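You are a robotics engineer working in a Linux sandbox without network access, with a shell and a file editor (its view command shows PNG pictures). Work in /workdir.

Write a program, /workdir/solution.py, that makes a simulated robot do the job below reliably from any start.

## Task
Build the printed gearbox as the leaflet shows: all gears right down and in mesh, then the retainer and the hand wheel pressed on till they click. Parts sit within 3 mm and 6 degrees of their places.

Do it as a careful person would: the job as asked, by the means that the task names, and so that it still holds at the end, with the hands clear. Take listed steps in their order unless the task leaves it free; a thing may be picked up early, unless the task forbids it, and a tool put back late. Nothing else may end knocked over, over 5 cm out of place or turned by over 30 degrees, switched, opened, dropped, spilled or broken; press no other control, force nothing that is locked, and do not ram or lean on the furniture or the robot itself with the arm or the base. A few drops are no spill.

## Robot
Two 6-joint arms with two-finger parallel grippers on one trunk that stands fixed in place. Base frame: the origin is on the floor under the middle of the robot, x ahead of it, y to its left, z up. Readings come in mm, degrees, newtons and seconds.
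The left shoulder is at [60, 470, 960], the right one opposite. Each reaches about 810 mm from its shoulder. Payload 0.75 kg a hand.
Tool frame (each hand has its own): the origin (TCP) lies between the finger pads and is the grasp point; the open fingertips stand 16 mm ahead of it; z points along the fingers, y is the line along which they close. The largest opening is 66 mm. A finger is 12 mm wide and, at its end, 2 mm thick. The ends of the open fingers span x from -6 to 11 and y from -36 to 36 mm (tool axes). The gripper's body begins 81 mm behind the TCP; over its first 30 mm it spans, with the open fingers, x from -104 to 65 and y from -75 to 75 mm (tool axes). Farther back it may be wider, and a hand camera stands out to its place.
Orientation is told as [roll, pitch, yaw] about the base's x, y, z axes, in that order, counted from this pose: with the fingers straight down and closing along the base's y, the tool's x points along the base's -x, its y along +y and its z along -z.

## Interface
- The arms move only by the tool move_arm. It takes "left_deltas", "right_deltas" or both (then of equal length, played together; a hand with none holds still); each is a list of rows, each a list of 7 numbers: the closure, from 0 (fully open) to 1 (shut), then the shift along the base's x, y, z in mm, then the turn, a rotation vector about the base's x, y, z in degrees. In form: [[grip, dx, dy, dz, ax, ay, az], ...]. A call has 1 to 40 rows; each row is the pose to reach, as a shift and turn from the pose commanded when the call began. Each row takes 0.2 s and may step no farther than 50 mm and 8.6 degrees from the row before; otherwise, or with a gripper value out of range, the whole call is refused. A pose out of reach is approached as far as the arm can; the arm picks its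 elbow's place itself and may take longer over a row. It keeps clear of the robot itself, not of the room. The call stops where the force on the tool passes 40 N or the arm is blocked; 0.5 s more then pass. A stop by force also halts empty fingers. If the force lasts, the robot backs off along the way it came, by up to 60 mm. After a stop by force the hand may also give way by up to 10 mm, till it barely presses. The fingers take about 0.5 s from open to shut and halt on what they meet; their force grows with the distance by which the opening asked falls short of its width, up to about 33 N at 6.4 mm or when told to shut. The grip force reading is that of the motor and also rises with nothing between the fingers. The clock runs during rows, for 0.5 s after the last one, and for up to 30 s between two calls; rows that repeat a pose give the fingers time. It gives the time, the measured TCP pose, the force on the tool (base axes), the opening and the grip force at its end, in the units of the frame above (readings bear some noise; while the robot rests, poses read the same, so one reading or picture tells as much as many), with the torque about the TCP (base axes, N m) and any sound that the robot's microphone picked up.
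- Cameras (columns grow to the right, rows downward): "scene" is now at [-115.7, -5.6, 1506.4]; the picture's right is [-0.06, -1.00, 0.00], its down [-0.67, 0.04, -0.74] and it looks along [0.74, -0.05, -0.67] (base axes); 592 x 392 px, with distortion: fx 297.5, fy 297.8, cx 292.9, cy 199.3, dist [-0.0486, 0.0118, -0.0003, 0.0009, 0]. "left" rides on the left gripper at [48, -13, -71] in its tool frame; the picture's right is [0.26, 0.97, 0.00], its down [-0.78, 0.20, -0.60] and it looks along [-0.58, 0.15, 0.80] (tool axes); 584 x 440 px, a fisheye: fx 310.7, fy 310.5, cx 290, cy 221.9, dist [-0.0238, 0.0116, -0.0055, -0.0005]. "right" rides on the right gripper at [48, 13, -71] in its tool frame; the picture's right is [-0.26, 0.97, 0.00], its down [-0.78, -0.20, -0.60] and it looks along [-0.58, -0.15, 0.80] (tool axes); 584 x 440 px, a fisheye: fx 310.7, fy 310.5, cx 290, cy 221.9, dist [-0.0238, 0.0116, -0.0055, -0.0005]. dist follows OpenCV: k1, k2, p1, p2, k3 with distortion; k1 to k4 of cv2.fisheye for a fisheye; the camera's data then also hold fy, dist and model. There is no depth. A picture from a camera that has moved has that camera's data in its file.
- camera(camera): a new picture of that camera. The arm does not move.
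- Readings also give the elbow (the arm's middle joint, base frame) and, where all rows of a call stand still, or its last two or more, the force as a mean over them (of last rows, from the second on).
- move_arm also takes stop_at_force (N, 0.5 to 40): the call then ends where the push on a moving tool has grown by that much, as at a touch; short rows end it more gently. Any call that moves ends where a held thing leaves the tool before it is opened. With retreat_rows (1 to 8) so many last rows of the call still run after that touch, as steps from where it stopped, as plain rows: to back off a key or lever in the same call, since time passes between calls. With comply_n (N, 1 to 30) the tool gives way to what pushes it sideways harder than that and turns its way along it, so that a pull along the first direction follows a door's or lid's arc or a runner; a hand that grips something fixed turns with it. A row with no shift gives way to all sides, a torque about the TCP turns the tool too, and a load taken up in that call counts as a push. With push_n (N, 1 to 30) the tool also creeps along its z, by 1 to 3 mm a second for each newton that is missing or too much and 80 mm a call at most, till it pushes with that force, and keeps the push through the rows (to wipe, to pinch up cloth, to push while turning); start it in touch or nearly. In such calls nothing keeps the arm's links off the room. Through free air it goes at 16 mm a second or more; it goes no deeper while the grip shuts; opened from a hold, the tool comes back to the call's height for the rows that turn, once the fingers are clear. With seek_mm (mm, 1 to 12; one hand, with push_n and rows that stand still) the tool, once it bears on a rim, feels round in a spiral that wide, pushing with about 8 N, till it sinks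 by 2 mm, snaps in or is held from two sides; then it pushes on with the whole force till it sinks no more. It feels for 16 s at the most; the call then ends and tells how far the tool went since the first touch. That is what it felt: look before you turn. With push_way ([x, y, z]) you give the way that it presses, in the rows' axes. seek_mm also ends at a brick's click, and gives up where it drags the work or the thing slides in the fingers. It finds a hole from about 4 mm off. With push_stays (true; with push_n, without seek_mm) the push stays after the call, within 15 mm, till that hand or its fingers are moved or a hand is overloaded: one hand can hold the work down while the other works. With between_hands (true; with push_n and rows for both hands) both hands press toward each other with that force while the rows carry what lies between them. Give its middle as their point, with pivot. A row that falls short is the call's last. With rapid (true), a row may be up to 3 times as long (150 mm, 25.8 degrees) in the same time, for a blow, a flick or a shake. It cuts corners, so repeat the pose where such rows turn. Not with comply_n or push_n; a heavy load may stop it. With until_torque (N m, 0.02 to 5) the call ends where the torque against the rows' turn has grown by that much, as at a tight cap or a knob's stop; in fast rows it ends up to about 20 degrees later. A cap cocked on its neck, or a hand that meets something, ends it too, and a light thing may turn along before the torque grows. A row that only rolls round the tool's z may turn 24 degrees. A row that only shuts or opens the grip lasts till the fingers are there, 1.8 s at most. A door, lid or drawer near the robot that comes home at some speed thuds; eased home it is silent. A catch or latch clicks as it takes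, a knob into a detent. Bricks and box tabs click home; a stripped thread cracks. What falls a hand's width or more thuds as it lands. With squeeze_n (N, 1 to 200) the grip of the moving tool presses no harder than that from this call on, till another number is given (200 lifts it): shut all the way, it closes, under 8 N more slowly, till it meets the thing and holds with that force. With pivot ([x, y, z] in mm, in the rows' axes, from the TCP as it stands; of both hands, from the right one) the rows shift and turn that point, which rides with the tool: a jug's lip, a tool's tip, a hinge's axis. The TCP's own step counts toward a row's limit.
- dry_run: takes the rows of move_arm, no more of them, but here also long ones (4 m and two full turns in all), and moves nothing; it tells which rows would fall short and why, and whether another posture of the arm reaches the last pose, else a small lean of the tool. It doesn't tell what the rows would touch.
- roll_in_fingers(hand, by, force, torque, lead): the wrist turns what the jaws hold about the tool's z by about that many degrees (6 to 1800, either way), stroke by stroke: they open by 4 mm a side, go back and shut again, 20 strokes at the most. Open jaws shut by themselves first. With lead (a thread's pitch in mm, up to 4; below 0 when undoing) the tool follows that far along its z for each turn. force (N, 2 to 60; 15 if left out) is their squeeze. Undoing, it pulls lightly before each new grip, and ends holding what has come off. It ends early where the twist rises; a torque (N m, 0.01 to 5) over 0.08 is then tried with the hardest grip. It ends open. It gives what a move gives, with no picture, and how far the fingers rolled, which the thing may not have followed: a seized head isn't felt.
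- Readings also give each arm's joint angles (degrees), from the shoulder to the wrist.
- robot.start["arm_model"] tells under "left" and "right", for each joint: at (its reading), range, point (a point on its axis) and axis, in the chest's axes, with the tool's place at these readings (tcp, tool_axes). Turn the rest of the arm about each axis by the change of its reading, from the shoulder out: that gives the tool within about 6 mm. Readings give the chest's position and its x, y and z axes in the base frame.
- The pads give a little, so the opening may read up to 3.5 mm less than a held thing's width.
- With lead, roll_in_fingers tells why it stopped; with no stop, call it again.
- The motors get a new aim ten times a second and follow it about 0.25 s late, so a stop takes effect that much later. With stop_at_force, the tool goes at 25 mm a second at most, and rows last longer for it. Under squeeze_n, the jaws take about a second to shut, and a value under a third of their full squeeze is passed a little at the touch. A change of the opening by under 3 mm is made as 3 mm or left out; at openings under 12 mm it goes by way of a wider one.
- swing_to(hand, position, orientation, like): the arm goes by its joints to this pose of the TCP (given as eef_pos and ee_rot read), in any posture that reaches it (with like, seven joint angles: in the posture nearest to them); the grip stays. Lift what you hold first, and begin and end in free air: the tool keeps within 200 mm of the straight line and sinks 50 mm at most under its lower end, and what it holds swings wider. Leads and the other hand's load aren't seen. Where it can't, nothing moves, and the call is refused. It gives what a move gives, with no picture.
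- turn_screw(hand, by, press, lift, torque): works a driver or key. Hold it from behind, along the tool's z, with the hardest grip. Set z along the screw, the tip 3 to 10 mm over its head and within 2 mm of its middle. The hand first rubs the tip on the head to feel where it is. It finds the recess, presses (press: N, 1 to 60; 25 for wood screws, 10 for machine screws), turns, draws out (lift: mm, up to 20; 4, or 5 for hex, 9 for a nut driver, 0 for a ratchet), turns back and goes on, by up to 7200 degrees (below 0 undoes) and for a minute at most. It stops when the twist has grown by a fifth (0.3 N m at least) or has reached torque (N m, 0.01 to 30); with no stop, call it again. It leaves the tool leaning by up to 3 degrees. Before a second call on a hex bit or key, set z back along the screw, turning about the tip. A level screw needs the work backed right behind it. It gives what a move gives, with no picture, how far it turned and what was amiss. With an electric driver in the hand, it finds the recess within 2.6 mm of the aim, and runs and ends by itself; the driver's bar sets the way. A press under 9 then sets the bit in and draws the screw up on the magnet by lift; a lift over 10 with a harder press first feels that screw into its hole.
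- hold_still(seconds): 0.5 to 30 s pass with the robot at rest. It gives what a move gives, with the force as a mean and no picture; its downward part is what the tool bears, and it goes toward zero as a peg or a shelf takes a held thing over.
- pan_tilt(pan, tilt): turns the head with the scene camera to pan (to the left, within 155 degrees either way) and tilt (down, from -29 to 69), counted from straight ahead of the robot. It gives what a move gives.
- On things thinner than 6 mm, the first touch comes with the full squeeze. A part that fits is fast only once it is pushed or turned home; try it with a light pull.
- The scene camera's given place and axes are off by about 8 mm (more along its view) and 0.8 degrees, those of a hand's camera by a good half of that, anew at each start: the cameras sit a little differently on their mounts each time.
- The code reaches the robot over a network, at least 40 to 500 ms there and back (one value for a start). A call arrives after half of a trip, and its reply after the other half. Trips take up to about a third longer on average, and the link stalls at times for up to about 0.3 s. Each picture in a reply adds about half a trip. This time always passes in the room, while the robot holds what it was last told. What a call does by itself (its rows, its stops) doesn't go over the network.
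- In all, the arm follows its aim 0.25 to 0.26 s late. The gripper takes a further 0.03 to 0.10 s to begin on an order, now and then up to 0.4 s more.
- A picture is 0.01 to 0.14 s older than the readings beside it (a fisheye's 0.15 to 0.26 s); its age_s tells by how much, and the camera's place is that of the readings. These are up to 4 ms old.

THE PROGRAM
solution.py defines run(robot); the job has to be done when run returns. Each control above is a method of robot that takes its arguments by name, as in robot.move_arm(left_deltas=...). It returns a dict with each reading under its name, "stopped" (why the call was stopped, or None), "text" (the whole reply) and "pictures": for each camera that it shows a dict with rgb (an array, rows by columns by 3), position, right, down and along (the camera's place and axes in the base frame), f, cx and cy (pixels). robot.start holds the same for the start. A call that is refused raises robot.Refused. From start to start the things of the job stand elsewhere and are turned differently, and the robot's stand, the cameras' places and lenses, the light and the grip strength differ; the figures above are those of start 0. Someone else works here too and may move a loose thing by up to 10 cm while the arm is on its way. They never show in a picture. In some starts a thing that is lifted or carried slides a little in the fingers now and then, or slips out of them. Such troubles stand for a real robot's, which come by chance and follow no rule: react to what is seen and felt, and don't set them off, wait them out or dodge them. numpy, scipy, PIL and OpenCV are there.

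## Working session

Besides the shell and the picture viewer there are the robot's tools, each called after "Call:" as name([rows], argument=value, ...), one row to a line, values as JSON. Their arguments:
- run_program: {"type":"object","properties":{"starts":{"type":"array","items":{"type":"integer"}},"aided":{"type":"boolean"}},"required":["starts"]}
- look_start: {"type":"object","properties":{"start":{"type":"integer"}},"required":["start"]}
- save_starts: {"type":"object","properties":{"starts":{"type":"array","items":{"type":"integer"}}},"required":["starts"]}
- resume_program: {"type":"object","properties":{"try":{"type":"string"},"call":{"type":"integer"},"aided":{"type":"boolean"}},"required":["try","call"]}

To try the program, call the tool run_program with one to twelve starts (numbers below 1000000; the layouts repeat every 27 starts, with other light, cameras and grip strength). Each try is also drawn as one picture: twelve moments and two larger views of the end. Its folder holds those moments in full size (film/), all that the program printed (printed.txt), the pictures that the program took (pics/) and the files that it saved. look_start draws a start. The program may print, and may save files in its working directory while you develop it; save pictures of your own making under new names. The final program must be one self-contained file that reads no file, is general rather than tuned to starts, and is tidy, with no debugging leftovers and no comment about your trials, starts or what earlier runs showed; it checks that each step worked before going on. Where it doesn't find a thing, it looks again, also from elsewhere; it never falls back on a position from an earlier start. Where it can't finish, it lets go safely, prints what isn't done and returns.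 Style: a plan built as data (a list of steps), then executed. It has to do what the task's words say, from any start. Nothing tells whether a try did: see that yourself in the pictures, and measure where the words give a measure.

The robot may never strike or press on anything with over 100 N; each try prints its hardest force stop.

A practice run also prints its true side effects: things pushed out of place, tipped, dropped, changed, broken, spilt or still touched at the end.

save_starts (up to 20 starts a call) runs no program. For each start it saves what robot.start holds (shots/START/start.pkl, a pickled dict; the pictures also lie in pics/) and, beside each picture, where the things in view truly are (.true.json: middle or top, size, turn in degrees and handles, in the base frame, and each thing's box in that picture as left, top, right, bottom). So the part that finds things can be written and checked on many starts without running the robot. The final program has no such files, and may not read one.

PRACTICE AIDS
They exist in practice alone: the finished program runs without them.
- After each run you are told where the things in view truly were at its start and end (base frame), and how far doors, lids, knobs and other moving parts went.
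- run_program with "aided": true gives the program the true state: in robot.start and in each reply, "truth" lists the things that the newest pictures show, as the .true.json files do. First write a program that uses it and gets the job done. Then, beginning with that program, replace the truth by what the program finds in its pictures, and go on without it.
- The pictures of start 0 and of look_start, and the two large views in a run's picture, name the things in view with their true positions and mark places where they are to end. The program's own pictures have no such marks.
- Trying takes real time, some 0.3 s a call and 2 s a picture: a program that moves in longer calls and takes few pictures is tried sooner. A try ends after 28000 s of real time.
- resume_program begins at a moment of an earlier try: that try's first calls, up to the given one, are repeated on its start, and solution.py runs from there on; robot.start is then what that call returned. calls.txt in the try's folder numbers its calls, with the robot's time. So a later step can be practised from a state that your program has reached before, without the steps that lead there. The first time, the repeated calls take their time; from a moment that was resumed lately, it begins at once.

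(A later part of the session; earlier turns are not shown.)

```bash
cd /workdir; cat src/e_find.py src/f_arm.py
```

```text
# ---------------------------------------------------------------- finding parts


def ramp(value, low, high):
    return np.clip((value - low) / (high - low), 0, 1)


def white_of(view):
    """The colour of the picture's light grey things."""
    pixels = view.smooth[::4, ::4].reshape(-1, 3)
    pixels = pixels[pixels.min(1) > 0.68 * pixels.max(1)]
    pixels = pixels[pixels.mean(1) >= min(90, np.median(pixels.mean(1)))]
    return np.median(pixels, axis=0)


def filled(likeness):
    """A map with its small holes closed, as a shining face leaves them."""
    solid = cv2.morphologyEx((likeness > 0.4).astype(np.uint8), cv2.MORPH_CLOSE, cv2.getStructuringElement(cv2.MORPH_ELLIPSE, (5, 5)))
    _, labels, stats, _ = cv2.connectedComponentsWithStats(1 - solid, connectivity=4)
    holes = (stats[:, cv2.CC_STAT_AREA] < 3000) & (np.arange(len(stats)) > 0)
    return np.maximum(likeness, cv2.dilate(holes[labels].astype(np.float32), np.ones((3, 3))))


def colour_maps(view, white):
    """For each colour of the kit, how much each pixel looks like it, from 0 to 1. In shadow, the board tints things brown."""
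    r, g, b = np.moveaxis(view.smooth / white + 0.03, 2, 0)
    top = np.maximum(np.maximum(r, g), b)
    plain = ramp(top - np.minimum(np.minimum(r, g), b), 0.30 * top + 0.01, 0.17 * top)
    teal = ramp((g - r) / top, 0.15, 0.35) * ramp(top, 0.05, 0.1)
    near_teal = cv2.dilate(ramp(cv2.blur(teal, (3, 3)), 0.4, 0.8), cv2.getStructuringElement(cv2.MORPH_ELLIPSE, (19, 19)))
    return {
        "teal": np.maximum(teal, near_teal * ramp(top, 0.16, 0.11) * ramp(r / top, 1.05, 0.85)),
        "orange": ramp(g / r, 0.66, 0.56) * ramp(b / top, 0.55, 0.4) * ramp(top, 0.1, 0.2),
        "yellow": ramp((b - 0.03) / g / np.clip(top, 0.4, 1.2), 0.45, 0.25) * ramp(g / r, 0.53, 0.61) * ramp(g / r, 1.15, 1.0) * ramp(top, 0.08, 0.16),
        "black": filled(np.maximum(ramp(top, 0.33, 0.22), plain * ramp(top, 0.62, 0.5)) * ramp((g - r) / top, 0.3, 0.15) * (1 - near_teal)),
        "white": ramp(b / r - 0.38 * np.minimum(top, 1.35), 0.3, 0.42) * ramp(r / top, 0.72, 0.82) * ramp(g / r, 0.62, 0.72) * ramp(top, 0.16, 0.3),
        "grey": plain * ramp(top, 0.25, 0.4),
    }


def attitudes(shape, tilts=(0,), way=None):
    """Rotations of a shape that tilt it by these angles toward one bearing, or toward any."""
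    spins = np.arange(0, shape.period, 7.5) if shape.period > 30 else [0]
    result = []
    for tilt in tilts:
        ways = np.linspace(0, 360, int(20 * np.sin(np.radians(tilt)) + 1.5), endpoint=False) if way is None else [way]
        result += [turn(*direction(own + 90) * tilt) @ turn(z=spin) for own in ways for spin in spins]
    return result


def match_outline(view, likeness, shape, centre, rotations, search):
    """The rotations with the place near the centre where the shape best covers its colour, best first."""
    eye = view.pose[:3, 3]
    far = np.linalg.norm(centre - eye)
    axes = swing(UP, centre - eye)
    scale, own, spare = 1.6, int(shape.radius / 1.6 * 1.25) + 4, int(search / 1.6)
    grid = np.arange(-own - spare, own + spare + 1) * scale
    patch = view.sample(likeness, view.pixel(centre + grid[None, :, None] * axes[:, 0] + grid[:, None, None] * axes[:, 1]))
    found = []
    for rot in rotations:
        local = (shape.skin - shape.middle) @ (rot.T @ axes)
        cells = np.clip(np.rint(local[:, :2] * far / (far + local[:, 2:]) / scale).astype(int), -own, own) + own
        inside = np.zeros((2 * own + 1, 2 * own + 1), np.float32)
        inside[cells[:, 1], cells[:, 0]] = 1
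        inside = cv2.morphologyEx(inside, cv2.MORPH_CLOSE, np.ones((2, 2)), anchor=(0, 0))[:-1, :-1]
        inside = np.pad(inside, ((1, 0), (1, 0)))
        halo = cv2.dilate(inside, np.ones((7, 7))) - inside
        _, score, _, best = cv2.minMaxLoc(cv2.matchTemplate(patch, inside / inside.sum() - halo / halo.sum(), cv2.TM_CCORR))
        found.append((score, rot, centre + axes[:, :2] @ (np.array(best) - spare) * scale))
    return sorted(found, key=lambda entry: -entry[0])


def colour_peaks(view, likeness, shape, level, near, within):
    """Places within reach of a point where a patch of the part's size stands out in its colour."""
    scale = 3.0
    grid = np.arange(-within - shape.radius, within + shape.radius, scale)
    points = np.stack(np.broadcast_arrays(near[0] + grid[None], near[1] + grid[:, None], level + shape.middle[2] / 2), -1)
    seen_from_above = view.sample(likeness, view.pixel(points))
    best = np.zeros_like(seen_from_above)
    for rot in attitudes(shape):
        own = int(shape.radius / scale) + 5
        cells = np.rint((shape.skin @ rot.T)[:, :2] / scale).astype(int) + own
        inside = np.zeros((2 * own + 1, 2 * own + 1), np.float32)
        inside[cells[:, 1], cells[:, 0]] = 1
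        halo = cv2.dilate(inside, np.ones((9, 9))) - cv2.dilate(inside, np.ones((3, 3)))
        best = np.maximum(best, cv2.filter2D(seen_from_above, -1, inside / inside.sum() - halo / halo.sum()))
    peaks = (best == cv2.dilate(best, np.ones((13, 13)))) & (best > 0.25) & (np.linalg.norm(points[..., :2] - near[:2], axis=-1) < within)
    return points[peaks][np.argsort(-best[peaks])]


def resting(view, shape, rot, middle, floor):
    """The pose, along the camera's ray through the part's middle, at which it rests on a floor of this height."""
    eye, lowest = view.pose[:3, 3], ((shape.corners - shape.middle) @ rot.T)[:, 2].min()
    middle = eye + (middle - eye) * (floor - lowest - eye[2]) / min(middle[2] - eye[2], -1.0)
    return frame(rot, middle - rot @ shape.middle)


def identify(view, likeness, shape, centre, lies, others=()):
    """The pose near the centre that explains the picture best, with its score from 0 to 1 and its handicap.

    Each way to lie is the height of a floor, a list of rotations and a handicap for being unusual.
    """
    found = [(None, 0.0, 0.0)]
    reaches = np.maximum(np.array([2.5, 2, 1.5, 1, 0, 0]) * view.focal[0] / np.linalg.norm(centre - view.pose[:3, 3]), 1.2)
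    spins = np.array([0, -1, 1]) * shape.period / 3 if shape.period <= 30 else np.zeros(1)

    def tried(pose, handicap):
        body = Body(shape, pose, (6, 6, 6, *[1 if pose[2, 2] > 0.995 else 7] * 2, 8))
        fit(view, [body, *others], None, reaches)
        covered = match_outline(view, likeness, shape, apply(body.pose, shape.middle), [body.pose[:3, :3]], 2)[0][0]
        return body, (body.match + 0.5 * covered) / 1.2 + 0.03 - handicap, handicap

    def score(entry):
        return entry[1]

    for floor, rotations, handicap in lies:
        best = max(found, key=score)[1]
        if best > 0.88 - handicap:
            continue
        guess = apply(resting(view, shape, rotations[0], centre, floor), shape.middle)
        outlines = match_outline(view, likeness, shape, guess, rotations, 14 + shape.high[2] / 4)
        starts = []
        for covered, rot, middle in outlines:
            if covered >= max(0.3, outlines[0][0] - 0.1, best + handicap - 0.2) and all(np.abs(rot - s[:3, :3]).max() > 0.15 for s in starts):
                starts.append(resting(view, shape, rot, middle, floor))
        entries = [tried(spun(start, spin), handicap) for start in starts[:3] for spin in spins]
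        if entries and best - 0.15 < max(entries, key=score)[1] < 0.88 - handicap:
            entries += [tried(spun(max(entries, key=score)[0].pose, spin / 2), handicap) for spin in spins]
        found += entries
    return max(found, key=score)

# ---------------------------------------------------------------- arms

UPPER_ARM, FOREARM, HAND = np.array([59.6, 0.0, 300.0]), 300.0, 199.7
FLANGE = np.array([[0, 0, 1.0], [0, 1, 0], [-1, 0, 0]])
FINGERS_DOWN = np.diag([-1.0, 1, -1])
JOINT_LOW = np.array([-120, -60, 24, -150, 12, -160.0])
JOINT_HIGH = np.array([120, 68.5, 150, 150, 118, 160.0])
SAG = np.array([0, 2.28, 1.9, 11.7, 7.5, 0])  # degrees that a joint sinks for each kg m that it carries
DRAG = np.array([0, 1.48, 1.0, 0, 0, 0])  # degrees that friction holds it back for each kg m
STICK = np.array([0.09, 0.08, 0.08, 0.12, 0.13, 0.13])  # degrees that it does so without a load
STIFFNESS = np.array([4.0, 5.2, 3.3, 2.0, 2.4, 1.0])  # N m for each degree that an aim leads its joint
WIDEST = 66.0
TRUNK_FRONT, TRUNK_TOP = 176.0, 900.0


class Trouble(Exception):
    """A step did not work out."""


def chain(q, shoulder):
    """The tool's pose at these joint angles, with each joint's axis and place."""
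    links = [(2, q[0], 0), (1, q[1], UPPER_ARM), (1, q[2] - 90, [FOREARM, 0, 0]), (0, q[3], 0), (1, q[4], 0), (0, q[5], [HAND, 0, 0])]
    rot, at, axes, places = np.eye(3), shoulder, [], []
    for axis, angle, link in links:
        axes.append(rot[:, axis])
        places.append(at)
        rot = rot @ turn(*np.eye(3)[axis] * angle)
        at = at + rot @ (np.zeros(3) + link)
    return frame(rot @ FLANGE, at), np.array(axes), np.array(places)


def joints_for(poses, shoulder):
    """Joint angles that reach tool poses, with the elbow up and the wrist bent down."""
    x, y, z = np.moveaxis(poses[..., :3, 3] - HAND * poses[..., :3, 2] - shoulder, -1, 0)
    upper, far = np.linalg.norm(UPPER_ARM), np.sqrt(x * x + y * y + z * z)
    crank = np.arctan2(UPPER_ARM[0], UPPER_ARM[2])
    rise = np.arccos(np.clip((upper**2 + far**2 - FOREARM**2) / (2 * upper * far), -1, 1))
    bend = np.arccos(np.clip((upper**2 + FOREARM**2 - far**2) / (2 * upper * FOREARM), -1, 1))
    waist, lift, elbow = np.arctan2(y, x), np.arccos(z / far) - rise - crank, np.pi - bend + crank
    forearm = Rotation.from_euler("ZY", np.stack([waist, lift + elbow - np.pi / 2], -1).reshape(-1, 2)).as_matrix()
    m = np.swapaxes(forearm.reshape(poses[..., :3, :3].shape), -1, -2) @ poses[..., :3, :3] @ FLANGE.T
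    wrist = np.arctan2(m[..., 1, 0], -m[..., 2, 0]), np.arccos(np.clip(m[..., 0, 0], -1, 1)), np.arctan2(m[..., 0, 1], m[..., 0, 2])
    return np.degrees(np.stack([waist, lift, elbow, *wrist], -1))


def strain(q):
    """How awkward joint angles are: nothing in mid range, endless beyond the limits."""
    margin = np.minimum(q - JOINT_LOW, JOINT_HIGH - q)
    return np.where((margin > 0).all(-1), (np.maximum(1 - margin / 14, 0) ** 2).sum(-1) * 2, np.inf)


def jacobian(q, shoulder, point=None):
    """Shift of a point on the tool, and its turn, for one degree of each joint."""
    pose, axes, places = chain(q, shoulder)
    return np.c_[np.radians(np.cross(axes, (pose[:3, 3] if point is None else point) - places)), axes].T


def difference(to, start):
    return np.r_[to[:3, 3] - start[:3, 3], turn_vector(to[:3, :3] @ start[:3, :3].T)]


def leaning(heading, lean):
    """The tool's axes with the fingers leaning from straight down toward the heading."""
    return turn(z=heading) @ turn(y=-lean) @ FINGERS_DOWN


class Motors:
    """One arm as its motors read it. Aims lead the joints by as much as weight and friction hold them back."""

    def __init__(self, robot, side):
        self.robot, self.side = robot, side
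        self.shoulder = np.array(robot.start["chest position"]) + robot.start["arm_model"][side]["point"][1]
        self.signs = np.array([-1, 1, 1, -1, 1, -1]) if side == "left" else np.ones(6)
        self.clicked = False
        self.read(robot.start)
        self.aim, self.way = self.q.copy(), np.ones(6)
        self.bias = np.zeros((2, 6))  # what the lags have lately differed by, for joints going back and going on
        self.grip = float(np.clip(1 - self.opening / WIDEST, 0, 1))

    def read(self, reply):
        self.clicked |= bool(re.search(r"heard:.*(snap|click)", reply.get("text", "")))
        self.opening = reply[f"{self.side}_opening"]
        self.force = np.array(reply[f"{self.side}_wrist_force"], float)
        q = np.delete(reply[f"{self.side}_joint angles"], 2) * self.signs
        rot = Rotation.from_euler("xyz", reply[f"{self.side}_ee_rot"], degrees=True).as_matrix() @ FINGERS_DOWN
        miss = difference(frame(rot, reply[f"{self.side}_eef_pos"]), chain(q, self.shoulder)[0])
        weight = np.array([0.3, 0.3, 0.3, 0.7, 0.7, 0.7])
        rows = jacobian(q, self.shoulder) * weight[:, None]
        self.q = q + np.linalg.solve(rows.T @ rows + np.eye(6), rows.T @ (miss * weight))

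    def swing(self, q):
        """Goes by the joints, after which the commanded pose is known exactly."""
        pose = chain(q, self.shoulder)[0]
        angles = Rotation.from_matrix(pose[:3, :3] @ FINGERS_DOWN).as_euler("xyz", degrees=True)
        way = np.sign(q - self.q)
        self.read(self.robot.swing_to(hand=self.side, position=pose[:3, 3].tolist(), orientation=angles.tolist(),
                                      like=np.insert(q * self.signs, 2, 0).tolist()))
        self.aim, self.way = q.copy(), way

    def lag(self, q, way):
        """How far the aims lead joints that have moved this way (1, -1), or that carry no more than the arm (0)."""
        pose, axes, places = chain(q, self.shoulder)
        weights = ((0.3, places[2], 2), (0.3, places[4], 3), (0.6, pose[:3, 3] - 110 * pose[:3, 2], 6))
        load = sum(kg / 1000 * (np.cross(UP, at - places) * axes).sum(1) * (np.arange(6) < joints) for kg, at, joints in weights)
        return way * (STICK + DRAG * np.abs(load)) - SAG * load + self.bias[0] * (1 - way) / 2 + self.bias[1] * (1 + way) / 2

    def send(self, aims, grips=None):
        """Moves through these joint aims; tells whether it got through."""
        aims = self._paced(aims)
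        grips = np.full(len(aims), self.grip) if grips is None else np.clip(grips, 0, 1)
        for k in range(0, len(aims), 40):
            start = chain(self.aim, self.shoulder)[0]
            rows = [[float(v) for v in (g, *difference(chain(a, self.shoulder)[0], start))] for a, g in zip(aims[k : k + 40], grips[k:])]
            reply = self.robot.move_arm(**{f"{self.side}_deltas": rows})
            self.read(reply)
            self.aim, self.grip = np.array(aims[k : k + 40][-1]), rows[-1][0]
            if reply["stopped"] or "out of reach" in reply["text"]:
                self.relax()
                return False
        return True

    def _paced(self, aims):
        """Splits each step that is too long for one row."""
        paced, waiting = [self.aim], list(aims)[::-1]
        while waiting:
            gap = difference(chain(waiting[-1], self.shoulder)[0], chain(paced[-1], self.shoulder)[0])
            if np.linalg.norm(gap[:3]) < 46 and np.linalg.norm(gap[3:]) < 8:
                paced.append(waiting.pop())
            else:
                waiting.append((paced[-1] + waiting[-1]) / 2)
        return paced[1:]

    def follow(self, path, speed=30.0, free=True):
        """Moves through a list of joint angles at this many mm a row, and comes to rest."""
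        aims, last, lag = [], self.q, self.aim - self.q
        for number, goal in enumerate(path):
            step = goal - last
            gap = difference(chain(goal, self.shoulder)[0], chain(last, self.shoulder)[0])
            count = int(max(np.linalg.norm(gap[:3]) / speed, np.abs(step).max() / 7, np.linalg.norm(gap[3:]) / 5.5)) + 1
            shares = (np.arange(count) + 1) / count
            if number == len(path) - 1 and np.linalg.norm(gap[:3]) > 6:
                shares = np.r_[shares[:-1], 1 - 0.4 / count, 1 - 0.1 / count, 1]
            moves = np.abs(step) > 0.02
            self.way = np.where(moves, np.sign(step), self.way)
            lags = [np.where(moves, self.lag(last + step * share, self.way), lag) for share in shares]
            aims += [last + step * share + own for share, own in zip(shares, lags)]
            last, lag = goal, lags[-1]
        if not self.send(aims + aims[-1:] * 2):
            return False
        if free:
            self.bias[(self.way > 0).astype(int), np.arange(6)] += np.clip(last - self.q, -0.5, 0.5) * (np.abs(step) > 1) * [0.1, 0.25, 0.1, 0.1, 0.1, 0.1]
        return True

    def relax(self):
        """Stops pressing on whatever the tool touches."""
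        self.aim = self.q.copy()
        with contextlib.suppress(self.robot.Refused):
            self.swing(self.q + self.lag(self.q, 0))

    def bear(self, force, point):
        """Changes the aims so that the tool presses at the point with this much more force."""
        torque = np.degrees(jacobian(self.q, self.shoulder, point)[:3].T @ force) / 1000
        return self.send([self.aim + torque / STIFFNESS * share for share in (0.5, 1, 1, 1)])

    def seek(self, force, width):
        """Lets the held part feel its way into what lies under it, and go down as far as it will."""
        self.read(self.robot.move_arm(**{f"{self.side}_deltas": [[self.grip, 0, 0, 0, 0, 0, 0]] * 5},
                                      push_n=force, seek_mm=width, push_way=[0, 0, -1]))
        self.relax()

    def set_opening(self, width, rows=3):
        grips = np.linspace(1 - self.opening / WIDEST, 1 - width / WIDEST, rows + 1)[1:]
        return self.send([self.aim] * (rows + 2), np.r_[grips, grips[-1], grips[-1]])


# ---------------------------------------------------------------- hands

TIP = np.array([3.6, 0.0, 16.3])  # the middle of the fingertips, in the tool's frame
FINGER_OUTLINE = np.array([[(16.1, 17.2, -20), (8.6, 2.1, 16.3)], [(8.6, 0.1, 16.3), (-1.3, 0.1, 16.3)], [(-1.3, 0.1, 16.3), (-13.9, 3.5, -20)]])
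FINGER_SOLIDS = [
    np.array([(x, y, 16.3) for x in (8.6, -1.3) for y in (0, 2.1)] + [(x, y, -35) for x in (19.2, -19.2) for y in (3.5, 23.4)]),
    block((-22, 27), (4, 27), (-62, -35)),
]
FINGERS = [Shape([solid * [1, sign, 1] for solid in FINGER_SOLIDS], spacing=50) for sign in (1, -1)]
HAND_BODY = Shape([block((-25, 25), (-75, 75), (-111, -62)), block((-104, 25), (-45, 45), (-150, -100)), block((-35, 35), (-35, 35), (-235, -150)),
                   mirrored((25, 36, -64), (56, 36, -64), (68, 36, -82), (68, 36, -115), (25, 36, -115))], spacing=50, cell=2)


@functools.cache
def hand_cloud(opening):
    """Points on the hand, in the tool's frame, and the margin that each needs."""
    fingers = [f.skin[(f.skin[:, 2] > -25) | (np.arange(len(f.skin)) % 3 == 0)] + [0, sign * opening / 2, 0] for f, sign in zip(FINGERS, (1, -1))]
    points = np.vstack([*fingers, HAND_BODY.skin])
    return points, np.interp(points[:, 2], [-70, -20], [5, 0])


def fit_mount(view, opening):
    """The camera's pose in the tool's frame, from the outline of the fingers, and how sharply that shows."""
    ends = np.vstack([(FINGER_OUTLINE + [0, opening / 2, 0]) * [1, sign, 1] for sign in (1, -1)])
    points = ends[:, :1] + (ends[:, 1:] - ends[:, :1]) * np.linspace(0.1, 0.9, 12)[:, None]
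    pixels = view.pixel(points)
    tangent = unit(pixels[:, -1:] - pixels[:, :1]) + 0 * pixels
    normal = tangent[..., ::-1] * [1, -1]
    normal *= np.sign(((pixels - pixels.reshape(2, -1, 2).mean(1).repeat(3, 0)[:, None]) * normal).sum(-1, keepdims=True))
    shade = np.log(cv2.GaussianBlur(view.rgb.max(2), (0, 0), 1.2) + 8)
    shifts = block(*[np.arange(-15, 15.1, 1.0)] * 3)
    tried, step = view.pixel(points[:, ::3].reshape(-1, 3) - shifts[:, None]), 2.5 * normal[:, ::3].reshape(-1, 2)
    contrast = np.minimum(view.sample(shade, tried + step) - view.sample(shade, tried - step), 0.7).mean(1)
    points, tangent, normal = points.reshape(-1, 3), tangent.reshape(-1, 2), normal.reshape(-1, 2)

    def mount(x):
        return shifted(view.pose, x[:3]) @ frame(turn(*x[3:]))

    def project(x):
        return view.project(apply(inverse(mount(x)), points))

    x = np.r_[shifts[contrast.argmax()], 0, 0, 0]
    for reach in (4, 2, 1.5):
        offset, strength = nearest_edges(view, project(x), tangent, normal, reach)
        target = project(x) + normal * offset[:, None]
        x = least_squares(lambda x: np.r_[((project(x) - target) * normal).sum(1) * strength / 0.3, x / [6, 6, 6, 0.5, 0.5, 0.5]], x, loss="soft_l1").x
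    return mount(x), float(np.mean(strength * (np.abs(offset) < 0.8)))


class Hand(Motors):
    """An arm as it truly stands, with its camera and what it holds."""

    def __init__(self, robot, side):
        super().__init__(robot, side)
        self.outward = 1 if side == "left" else -1
        self.mount = inverse(chain(self.q, self.shoulder)[0]) @ View(robot.start["pictures"][side]).pose
        self.offsets = np.zeros(6)  # true joint angles less their readings
        self.drift = np.eye(4)  # what the last sight of the base added to that
        self.white = None
        self.part, self.hold = None, None  # the held part and its pose in the tool's frame

    def tool_at(self, q):
        return self.drift @ chain(q + self.offsets, self.shoulder)[0]

    @property
    def tool(self):
        return self.tool_at(self.q)

    def solve(self, poses):
        return joints_for(inverse(self.drift) @ poses, self.shoulder) - self.offsets

    @property
    def holds(self):
        return self.part is not None and self.opening > self.part.kind.width - 5

    def fingers(self):
        poses = [inverse(self.mount) @ frame(at=[0, sign * self.opening / 2, 0]) for sign in (1, -1)]
        return [Body(shape, pose, held=True) for shape, pose in zip(FINGERS, poses)]

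    def look(self):
        view = View(self.robot.camera(camera=self.side)["pictures"][self.side], self.tool @ self.mount)
        view.fingers = self.fingers()
        if self.white is None:
            self.white = white_of(view)
        view.white = self.white
        return view

    def aiming(self, point, far, heading, lean):
        """The tool pose from which the camera sees the point clear of the fingers, this far away."""
        rot = leaning(heading, lean)
        return frame(rot, point - rot @ (self.mount[:3, 3] + far * self.mount[:3, :3] @ unit(np.array([0, -0.36, 1]))))

    def move(self, pose, speed=12.0, free=True):
        """Goes straight to the pose."""
        start = self.tool
        gap = difference(pose, start)
        count = int(np.linalg.norm(gap[:3]) / 25) + 1
        poses = np.array([frame(turn(*gap[3:] * share) @ start[:3, :3], start[:3, 3] + gap[:3] * share) for share in (np.arange(count) + 1) / count])
        path = self.solve(poses)
        if np.abs(np.diff(np.vstack([self.q, path]), axis=0)).max() > 60 or path[:, 2].min() < 16 or path[:, 4].min() < 4:
            raise Trouble(f"the {self.side} arm can't reach")
        return self.follow(list(path), speed, free)

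    def lower(self, pose, step=2.5):
        """Goes down to the pose a little at a time; where something holds the tool up, it stops pressing and tells False."""
        depth = max(self.tool[2, 3] - pose[2, 3], 0)
        for left in np.linspace(depth, 0, int(depth / step) + 2)[1:]:
            if not self.move(shifted(pose, UP * left), 3, False) or self.force[2] > 4.5 or self.tool[2, 3] - pose[2, 3] - left > 5:
                self.relax()
                return False
        return True

    def nudge(self, pose, point, speed=4.0, free=True):
        """A short move that brings the point right, and spares the shoulder a change of direction."""
        gap = difference(pose, self.tool)
        if np.linalg.norm(gap[:3]) > 15 or np.linalg.norm(gap[3:]) > 4:
            return self.move(pose, 2 * speed, free)
        gap[:3] = apply(pose @ inverse(self.tool), point) - point
        rows = jacobian(self.q + self.offsets, self.shoulder, apply(inverse(self.drift), point))

        def step(weight, effort):
            weighted = rows * np.array(weight)[:, None]
            return np.linalg.solve(weighted.T @ weighted + np.diag(effort), weighted.T @ (gap * weight))

        change = step([3, 3, 2, 2, 2, 2], [0.02] * 6)
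        if change[1] * self.way[1] < 0:
            spared = step([3, 3, 0.6, 1.5, 1.5, 1], [0.02, 1e6, 0.02, 0.02, 0.02, 0.02])
            miss = rows @ spared - gap
            if np.abs(miss[:2]).max() < 0.25 and abs(miss[2]) < 1.2 and np.abs(miss[3:]).max() < 0.7:
                change = spared
        return self.follow([self.q + change], speed, free)
```

```bash
cd /workdir; cat src/g_bench.py
```

```text
# ---------------------------------------------------------------- the bench


@dataclass(eq=False)
class Part(Body):
    kind: Kind = None
    seat: np.ndarray = None  # where on the base it has been put
    score: float = 0.0
    handicap: float = 0.0  # for lying in an unusual way
    far: float = np.inf  # from how far away it was last measured

    @property
    def middle(self):
        return apply(self.pose, self.shape.middle)


def tilt_of(pose):
    return angle_between(pose[:3, 2], UP)


def yaw_of(pose):
    return bearing(swing(pose[:3, 2], UP) @ pose[:3, 0])


def colour_share(view, likeness, body, others=()):
    """The share of the body in sight that has its colour, and the share of it that is in sight."""
    local = apply(body.local(view), body.shape.skin[:: len(body.shape.skin) // 400 + 1])
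    pixels = view.project(local)
    free = view.shows(pixels) & ~view.hidden(local, [*view.fingers, *others])
    return (float(view.sample(likeness, pixels[free][None]).mean()) if free.any() else 0.0), float(free.mean())


def confirmed(view, likeness, body, others):
    """Whether edges and colour together show that a fitted body is there."""
    return body.match + 0.4 * min(colour_share(view, likeness, body, others)[0], 0.6) > 0.45


class Bench:
    """What is known of the base, the board and the parts."""

    def __init__(self, base_pose):
        self.base = Body(BASE.shape, base_pose)
        self.board = Body(BOARD, base_pose)
        self.parts, self.last_seen = [], {}

    def loose(self, kind=None):
        return [p for p in self.parts if p.seat is None and kind in (None, p.kind)]

    def placed(self, kind=None):
        return [p for p in self.parts if p.seat is not None and kind in (None, p.kind)]

    def forget(self, part):
        if part in self.parts:
            self.parts.remove(part)
            self.last_seen[part.kind] = part.middle

    def floor(self, points, margin=0.0):
        on_board = (np.abs(apply(inverse(self.board.pose), points)[..., :2]) < BOARD_SIZE[:2] / 2 + margin).all(-1)
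        return self.board.pose[2, 3] - BOARD_SIZE[2] * ~on_board

    def support(self, point):
        on_base = np.linalg.norm((point - self.base.pose[:3, 3])[:2]) < 58
        return self.base.pose[2, 3] + PLATE if on_base else self.floor(point)

    def lies(self, kind, point):
        """The ways in which a part may lie here: upright, leaning on the board's edge, toppled, or propped by anything."""
        shape, top, floor = kind.shape, self.board.pose[2, 3], self.support(point)
        local = apply(inverse(self.board.pose), point)[:2]
        beyond = np.abs(local) - BOARD_SIZE[:2] / 2
        lies, propped = [(floor, attitudes(shape), 0.0)], abs(beyond.max()) < shape.radius + 14
        if propped:
            table, outward = top - BOARD_SIZE[2], yaw_of(self.board.pose) + bearing(np.sign(local) * (beyond == beyond.max()))
            lies += [(top + table - self.floor(point), attitudes(shape), 0.0),
                     (table, attitudes(shape, (6, 12, 20) if shape.radius > 45 else (15, 24, 33), outward), 0.02)]
        if kind.rests:
            lies.append((floor, attitudes(shape, kind.rests), 0.06))
        near = [b for b in [self.base, *self.parts] if np.linalg.norm((b.pose[:3, 3] - point)[:2]) > 22 or b is self.base]
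        if propped or any(np.linalg.norm((apply(b.pose, b.shape.corners) - point)[:, :2], axis=1).min() < shape.radius for b in near):
            lies.append((floor, attitudes(shape, (10, 20) if shape.radius > 45 else (14, 28, 42, 65, 90)), 0.12))
        return lies

    def grounded(self, part):
        """The part's pose, raised where a picture has put it into its floor."""
        corners = apply(part.pose, part.shape.corners)
        return shifted(part.pose, UP * max((self.floor(corners, -12) - corners[:, 2]).max(), 0))

    def seats(self, kind):
        """The free places of a kind, in the base's frame."""
        spots = [PIN_CIRCLE * direction(120 * k) for k in range(3)] if kind is PLANET else [np.zeros(3)]
        spots = [spot + UP * kind.seat for spot in spots]
        return [s for s in spots if all(np.linalg.norm(s - p.seat) > 10 for p in self.placed(kind))]

    def slide_base(self, pose):
        """Notes that the base, with all that is on it, stands under this pose; gives the change."""
        change = frame(turn(z=yaw_of(pose)), [*pose[:2, 3], self.base.pose[2, 3]]) @ inverse(self.base.pose)
        for body in [self.base, *self.placed()]:
            body.pose = change @ body.pose
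        return change

    def phase(self, kind):
        """The yaw, up to its symmetry, at which a part fits in with the others; None if any will do."""
        yaw = yaw_of(self.base.pose)
        if kind is PLANET and self.placed(SUN):
            return 2 * yaw + 15 - yaw_of(self.placed(SUN)[0].pose)
        if kind is RING:
            teeth = [direction(36 * (yaw + 5 + wrap(yaw_of(p.pose) - yaw, 30) / 3)) for p in self.placed(PLANET)]
            return bearing(np.sum(teeth, axis=0)) / 36
        return yaw if kind is RETAINER else None

    def likeness(self, view):
        """The colour maps of a picture, less the fingers, the placed parts and all that lies beyond the work."""
        pixels = np.stack(np.meshgrid(*[np.arange(1.5, n, 4) for n in view.size]), -1).reshape(-1, 2)
        spot = apply(inverse(self.board.pose), view.on_level(pixels, self.board.pose[2, 3] + 25))
        rays = view.ray(pixels) @ view.pose[:3, :3] * 1500
        off = (spot[:, 0] > 170) | (spot[:, 0] < -340) | (np.abs(spot[:, 1]) > 400) | view.hidden(rays, view.fingers)
        grid = (-1, len(np.arange(1.5, view.size[0], 4)))

        def spread(mask):
            return cv2.resize(cv2.dilate(mask.reshape(grid).astype(np.float32), np.ones((2, 2))), view.size)

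        maps, usable = colour_maps(view, view.white), 1 - spread(off)
        return {kind: maps[kind.colour] * usable * (1 - spread(view.hidden(rays, self.placed(kind)))) for kind in KINDS}

    def survey(self, view, kinds=KINDS):
        """Brings the loose parts of these kinds up to date with a picture."""
        maps, eye = self.likeness(view), view.pose[:3, 3]
        for kind in kinds:
            known, room, found, shape = self.loose(kind), kind.count - len(self.placed(kind)), [], kind.shape
            others = [Body(p.shape, p.pose, used=False) for p in [self.base, *self.parts] if getattr(p, "kind", None) is not kind]
            spots = [p.middle for p in known if colour_share(view, maps[kind], p)[0] > 0.4]
            peaks = colour_peaks(view, maps[kind], shape, self.board.pose[2, 3], self.board.pose[:3, 3], 420)[: 2 * room + 1 if room else 0]
            spots += [peak for peak in peaks if all(angle_between(peak - eye, spot - eye) > 800 / np.linalg.norm(spot - eye) for spot in spots)]
            for spot in spots:
                far, lies = np.linalg.norm(spot - eye), self.lies(kind, spot)
                same = next((p for p in known if np.linalg.norm((p.middle - spot)[:2]) < 30), None)
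                if far > 480 or any(np.linalg.norm((p.middle - spot)[:2]) < 22 and p.score > 0.7 for p in found):
                    continue
                if same and same.far < 0.85 * far and colour_share(view, maps[kind], same)[0] > 0.6:
                    continue
                if same:
                    lies.insert(0, (apply(same.pose, shape.corners)[:, 2].min(), [same.pose[:3, :3]], same.handicap))
                body, score, handicap = identify(view, maps[kind], shape, spot, lies, others)
                if body is None:
                    continue
                score -= max(far - 250, 0) / 1000 + 0.6 * max(0.9 - colour_share(view, maps[kind], body)[1], 0)
                for _ in range(2 if far > 200 and tilt_of(body.pose) < 5 else 0):
                    body.pose = resting(view, shape, body.pose[:3, :3], apply(body.pose, shape.middle), self.support(body.pose[:3, 3]))
                if score > 0.48:
                    found.append(Part(shape, body.pose, kind=kind, score=score, handicap=handicap, far=far))
            found.sort(key=lambda p: -p.score)
            found = [p for k, p in enumerate(found) if all(np.linalg.norm(p.middle - other.middle) > 22 for other in found[:k])]
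            for part in known:
                share, in_sight = colour_share(view, maps[kind], part, [p for p in self.parts if p.kind is not kind])
                gone = in_sight > 0.6 and share < 0.25 and np.linalg.norm(part.middle - eye) < 480
                if gone:
                    self.last_seen[kind] = part.middle
                elif all(np.linalg.norm(p.middle - part.middle) > 22 for p in found):
                    part.score *= 0.98
                    found.append(part)
            found.sort(key=lambda p: -p.score)
            self.parts = [p for p in self.parts if p not in known] + found[:room]


class Room:
    """What a hand and its load have to keep clear of."""

    AMPLE = 14.0

    def __init__(self, bench, skip=None):
        self.bench = bench
        points = np.vstack([apply(b.pose, b.shape.skin) for b in [bench.base, *bench.parts] if b is not skip])
        self.tree, self.top = cKDTree(points), points[:, 2].max()

    def over_floor(self, points):
        """Height over the board or table; beside and behind the board taller things are allowed for, and before it the robot."""
        x, y, z = np.moveaxis(apply(inverse(self.bench.board.pose), points), -1, 0)
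        beyond = np.minimum(np.maximum(310 - np.abs(y), z - 125), np.maximum(165 + 0.15 * z - x, z - 260))
        trunk = np.maximum(points[..., 0] - TRUNK_FRONT, points[..., 2] - TRUNK_TOP)
        return np.minimum(points[..., 2] - self.bench.floor(points, 2) + 1.5, np.minimum(beyond, trunk))

    def gap(self, pose, cloud):
        points, margins = apply(pose, cloud[0]), cloud[1]
        low = points[:, 2] < self.top + self.AMPLE
        things = self.tree.query(points[low], distance_upper_bound=self.AMPLE + 5)[0] - margins[low]
        return min((self.over_floor(points) - margins).min(), things.min(initial=self.AMPLE))


# ---------------------------------------------------------------- planning a move

HEADINGS = np.arange(0, 360, 5.0)
LEANS = np.arange(-85, 86, 5.0)
LEAST_GAP = 2.5
RELEASE = 7.0  # how much wider than a part the fingers open to let it go


@dataclass(eq=False)
class Move:
    """How a hand takes a part and where it lets go of it."""

    cost: float
    hand: Hand
    part: Part
    hold: np.ndarray  # the part's pose in the tool's frame
    opening: float
    goal: np.ndarray
    spot: np.ndarray
    seat: np.ndarray  # the spot's place on the base; None if the part is only set down, to be taken anew
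    drop: float  # how far short of its goal it has to be let go

    @property
    def grasp(self):
        return self.part.pose @ inverse(self.hold)

    @property
    def home(self):
        return self.seat is not None

    @property
    def rest(self):
        return frame(turn(z=yaw_of(self.goal)), self.spot)


def tipped(shape, tool):
    """The pose in which a part is set down by a tool at this pose in its frame: where the hand would lie too flat, a little tilted, to rock upright."""
    rot = turn(*unit(np.cross(tool[:3, 2], -UP)) * np.clip(angle_between(tool[:3, 2], -UP) - 58, 0, 22))
    return frame(rot, -UP * (shape.corners @ rot[2]).min())


@functools.cache
def grasps(kind):
    """Tool poses in the part's frame and over a spot where it is set down, by heading and by style; and each style's lean and rank."""
    styles = list(itertools.product(LEANS, range(len(kind.grips)), (1, -1) if kind.grip_radius else (0,)))
    poses = []
    for lean, rank, side in styles:
        (floor, depth), slope = kind.grips[rank], np.sin(np.radians(lean))
        tip = np.array([depth * slope * min(1, 45 / max(abs(lean), 1)), side * kind.grip_radius, floor + 5 * abs(slope)])
        poses.append(frame(leaning(0, lean), tip - leaning(0, lean) @ TIP))
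    headings = np.array([frame(turn(z=heading)) for heading in HEADINGS])[:, None]
    return headings @ np.array(poses), headings @ np.array([tipped(kind.shape, pose) @ pose for pose in poses]), *np.array(styles).T[:2]


def before(grasp):
    """Where a hand waits and looks before it goes in to this grasp."""
    result = grasp.copy()
    closing = grasp[..., :3, 1]
    result[..., :3, 3] += 26 * unit(UP - closing * closing[..., 2:]) - 18 * grasp[..., :3, 2]
    return result


def crowding(gap):
    return np.inf if gap < LEAST_GAP else 1.5 * max(0.0, 1 - (gap - LEAST_GAP) / 7) ** 2


class Planner:
    """Chooses the hand, the grasp and, where one grasp won't do, a spot to set the part down."""

    HULL = np.vstack([HAND_BODY.corners, FINGER_SOLIDS[0][:4]])

    def __init__(self, bench, hands):
        self.bench, self.hands = bench, hands
        self.failed = []  # grasps that came to nothing

    def reach_costs(self, hand, room, tools, others):
        costs = np.maximum(strain(hand.solve(tools)), strain(hand.solve(others)))
        corners = tools[..., None, :3, 3] + self.HULL @ np.swapaxes(tools[..., :3, :3], -1, -2)
        return np.where(room.over_floor(corners).min(-1) > 2, costs, np.inf)

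    def place_costs(self, hand, room, tools, kind, home):
        return self.reach_costs(hand, room, tools, shifted(tools, UP * (kind.entry - kind.seat + 13 if home else 25)))

    @staticmethod
    def pick_crowding(room, kind, tool, hold):
        """What it costs to bring the fingers round the part, and how far to open them for it."""
        options = []
        for spare, cost in ((22, 0), (14, 0.3), (8, 0.9)):
            cloud = hand_cloud(kind.width + spare)
            own = (kind.shape.tree.query(apply(inverse(hold), cloud[0]), distance_upper_bound=8)[0] - cloud[1]).min()
            gap = min(room.gap(tool, cloud), room.gap(before(tool), cloud)) if own > 0.8 else 0
            options.append((cost + crowding(gap), kind.width + spare))
            if options[-1][0] < cost + 0.3:
                break
        return min(options)

    @staticmethod
    def place_crowding(hand, room, tool, kind, home):
        """What it costs to take the fingers down to the place, and how far short of it they have to let go."""
        camera, tip = apply(shifted(tool, UP * (kind.entry - kind.seat)), np.array([hand.mount[:3, 3], TIP]))
        blind = home and room.tree.query(np.linspace(camera, tip, 20)[:16], distance_upper_bound=6)[0].min() < 6
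        for drop in (0, 4, 8, 12, 16, 20) if home and kind is PLANET else (0,):
            gap = Room.AMPLE
            for rise, spare in ((0, 0), (0, RELEASE), (8, 0), (16, 0), (30, 0)):
                if gap > LEAST_GAP:
                    gap = min(gap, room.gap(shifted(tool, UP * (drop + rise)), hand_cloud(kind.width + spare)) + spare / 3)
            if gap > LEAST_GAP:
                break
        return crowding(gap) + drop / 8 + 1.5 * blind, drop

    def pick_costs(self, hand, room, picks):
        costs = self.reach_costs(hand, room, picks, before(picks)) + 3 * picks[..., 2, 1] ** 2
        for grasp in self.failed:
            costs += np.exp(-(((picks - grasp)[..., :3, :] / [0.7, 0.7, 0.7, 40]) ** 2).sum((-1, -2)))
        return costs + np.minimum(np.abs(hand.solve(before(picks)) - hand.q).max(-1), 40) / 100

    def best(self, hand, part, spot, seat, limit=np.inf, openings=None):
        """The best move of this part to this spot with one grasp, if there is one that costs less than the limit."""
        kind, room, home = part.kind, Room(self.bench, part), seat is not None
        poses, set_downs, leans, ranks = grasps(kind)
        phase, start = self.bench.phase(kind) if home else None, self.bench.grounded(part)
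        picks, places = spun(start, -(phase or 0)) @ poses, frame(at=spot) @ (poses if home else set_downs)
        pick_cost = self.pick_costs(hand, room, picks)
        place_cost = self.place_costs(hand, room, places, kind, home) + 0.7 * ranks
        place_cost += ((np.abs(leans) - 33) / 30) ** 2 + np.where(leans >= 15, 0, np.inf if home else 0.5)
        index = np.arange(len(HEADINGS))
        turns = (index[None] - index[:, None]) * 5
        pair_cost = np.where(turns % (5 if phase is None else kind.shape.period) == 0, np.abs(wrap(turns)) / 400, np.inf)
        openings, drops = {} if openings is None else openings, {}
        for key, (cost, _) in openings.items():
            pick_cost[key] += cost
        total = pick_cost.T[:, :, None] + place_cost.T[:, None] + pair_cost
        least = total.min((1, 2))
        while least.min() < limit:
            style = least.argmin()
            k, h = np.unravel_index(total[style].argmin(), pair_cost.shape)
            hold = inverse(picks[k, style]) @ start
            if (k, style) not in openings:
                openings[k, style] = self.pick_crowding(room, kind, picks[k, style], hold)
                total[style, k] += openings[k, style][0]
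            elif (h, style) not in drops:
                cost, drops[h, style] = self.place_crowding(hand, room, places[h, style], kind, home)
                total[style, :, h] += cost
            else:
                return Move(least[style], hand, part, hold, openings[k, style][1], places[h, style] @ hold, spot, seat, drops[h, style])
            least[style] = total[style].min()
        return None

    def direct(self, parts, seat, limit=np.inf):
        best = None
        for hand, part in itertools.product(self.hands, parts):
            best = self.best(hand, part, apply(self.bench.base.pose, seat), seat, best.cost if best else limit) or best
        return best

    def free_spots(self, part, near):
        """Level spots with room all round for a part, the nearest to a point first."""
        bench, radius = self.bench, np.linalg.norm(part.shape.skin[:, :2], axis=1).max()
        spots = apply(bench.board.pose, block(np.arange(-200, 100, 25.0), np.arange(-225, 226, 25.0), [0]))
        spots[:, 2] = bench.floor(spots)
        level = bench.floor(spots, radius + 10) == bench.floor(spots, -radius - 6)
        things = cKDTree(Room(bench, part).tree.data[:, :2])
        spots = spots[level & (things.query(spots[:, :2])[0] > radius + 22)]
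        return spots[np.argsort(np.linalg.norm(spots - near, axis=1))]

    def by_way_of(self, part, seat, limit=np.inf):
        """The best move of a part to a spot from which one more grasp takes it home."""
        best, good, openings = None, 0, {hand: {} for hand in self.hands}
        for spot in self.free_spots(part, self.bench.base.pose[:3, 3]):
            for hand in self.hands:
                move = self.best(hand, part, spot, None, best.cost if best else limit, openings[hand])
                if move:
                    start, part.pose = part.pose, move.rest
                    onward = self.direct([part], seat, (best.cost if best else limit) - move.cost)
                    part.pose = start
                    if onward:
                        move.cost += onward.cost
                        best = move
            good += best is not None
            if good > 8:
                break
        return best

    def choose(self, kind, parts):
        """The next move for one of these parts, toward the free place that is hardest to reach."""
        shoulder = min((hand.shoulder for hand in self.hands), key=lambda s: np.linalg.norm(s - parts[0].middle))
        seat = max(self.bench.seats(kind), key=lambda s: np.linalg.norm(apply(self.bench.base.pose, s) - shoulder))
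        best = self.direct(parts, seat)
        if best is None or best.cost > 6:
            for part in parts:
                best = self.by_way_of(part, seat, best.cost - 2.5 * best.home if best else np.inf) or best
        return best

    def put(self, hand, spot, seat, like=None):
        """The best move to this spot of what the hand holds, as it holds it, and turned about like this pose."""
        kind, room, home = hand.part.kind, Room(self.bench, hand.part), seat is not None
        phase = self.bench.phase(kind) if home else None
        yaws = np.arange(0, 360, 2.5)
        goals = np.array([frame(turn(z=yaw + (phase or 0)), spot) for yaw in yaws])
        if not home:
            goals = goals @ tipped(kind.shape, inverse(hand.hold))
        tools = goals @ inverse(hand.hold)
        costs = self.place_costs(hand, room, tools, kind, home)
        costs += np.abs(wrap(yaws + (phase or 0) - yaw_of(hand.tool @ hand.hold if like is None else like))) / 200
        if phase is not None:
            amiss = np.abs(wrap(yaws, kind.shape.period))
            costs += np.where(amiss <= kind.play, amiss / 15, np.inf)
        best = None
        for k in np.argsort(costs):
            if not costs[k] < (best.cost if best else np.inf):
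                break
            cost, drop = self.place_crowding(hand, room, tools[k], kind, home)
            if costs[k] + cost < (best.cost if best else np.inf):
                best = Move(costs[k] + cost, hand, hand.part, hand.hold, hand.opening, goals[k], spot, seat, drop)
        return best

    def put_aside(self, hand):
        """A move that stands the held part on a free spot near by."""
        for spot in self.free_spots(hand.part, hand.tool[:3, 3]):
            move = self.put(hand, spot, None)
            if move and move.cost < 3:
                return move
        return None
```

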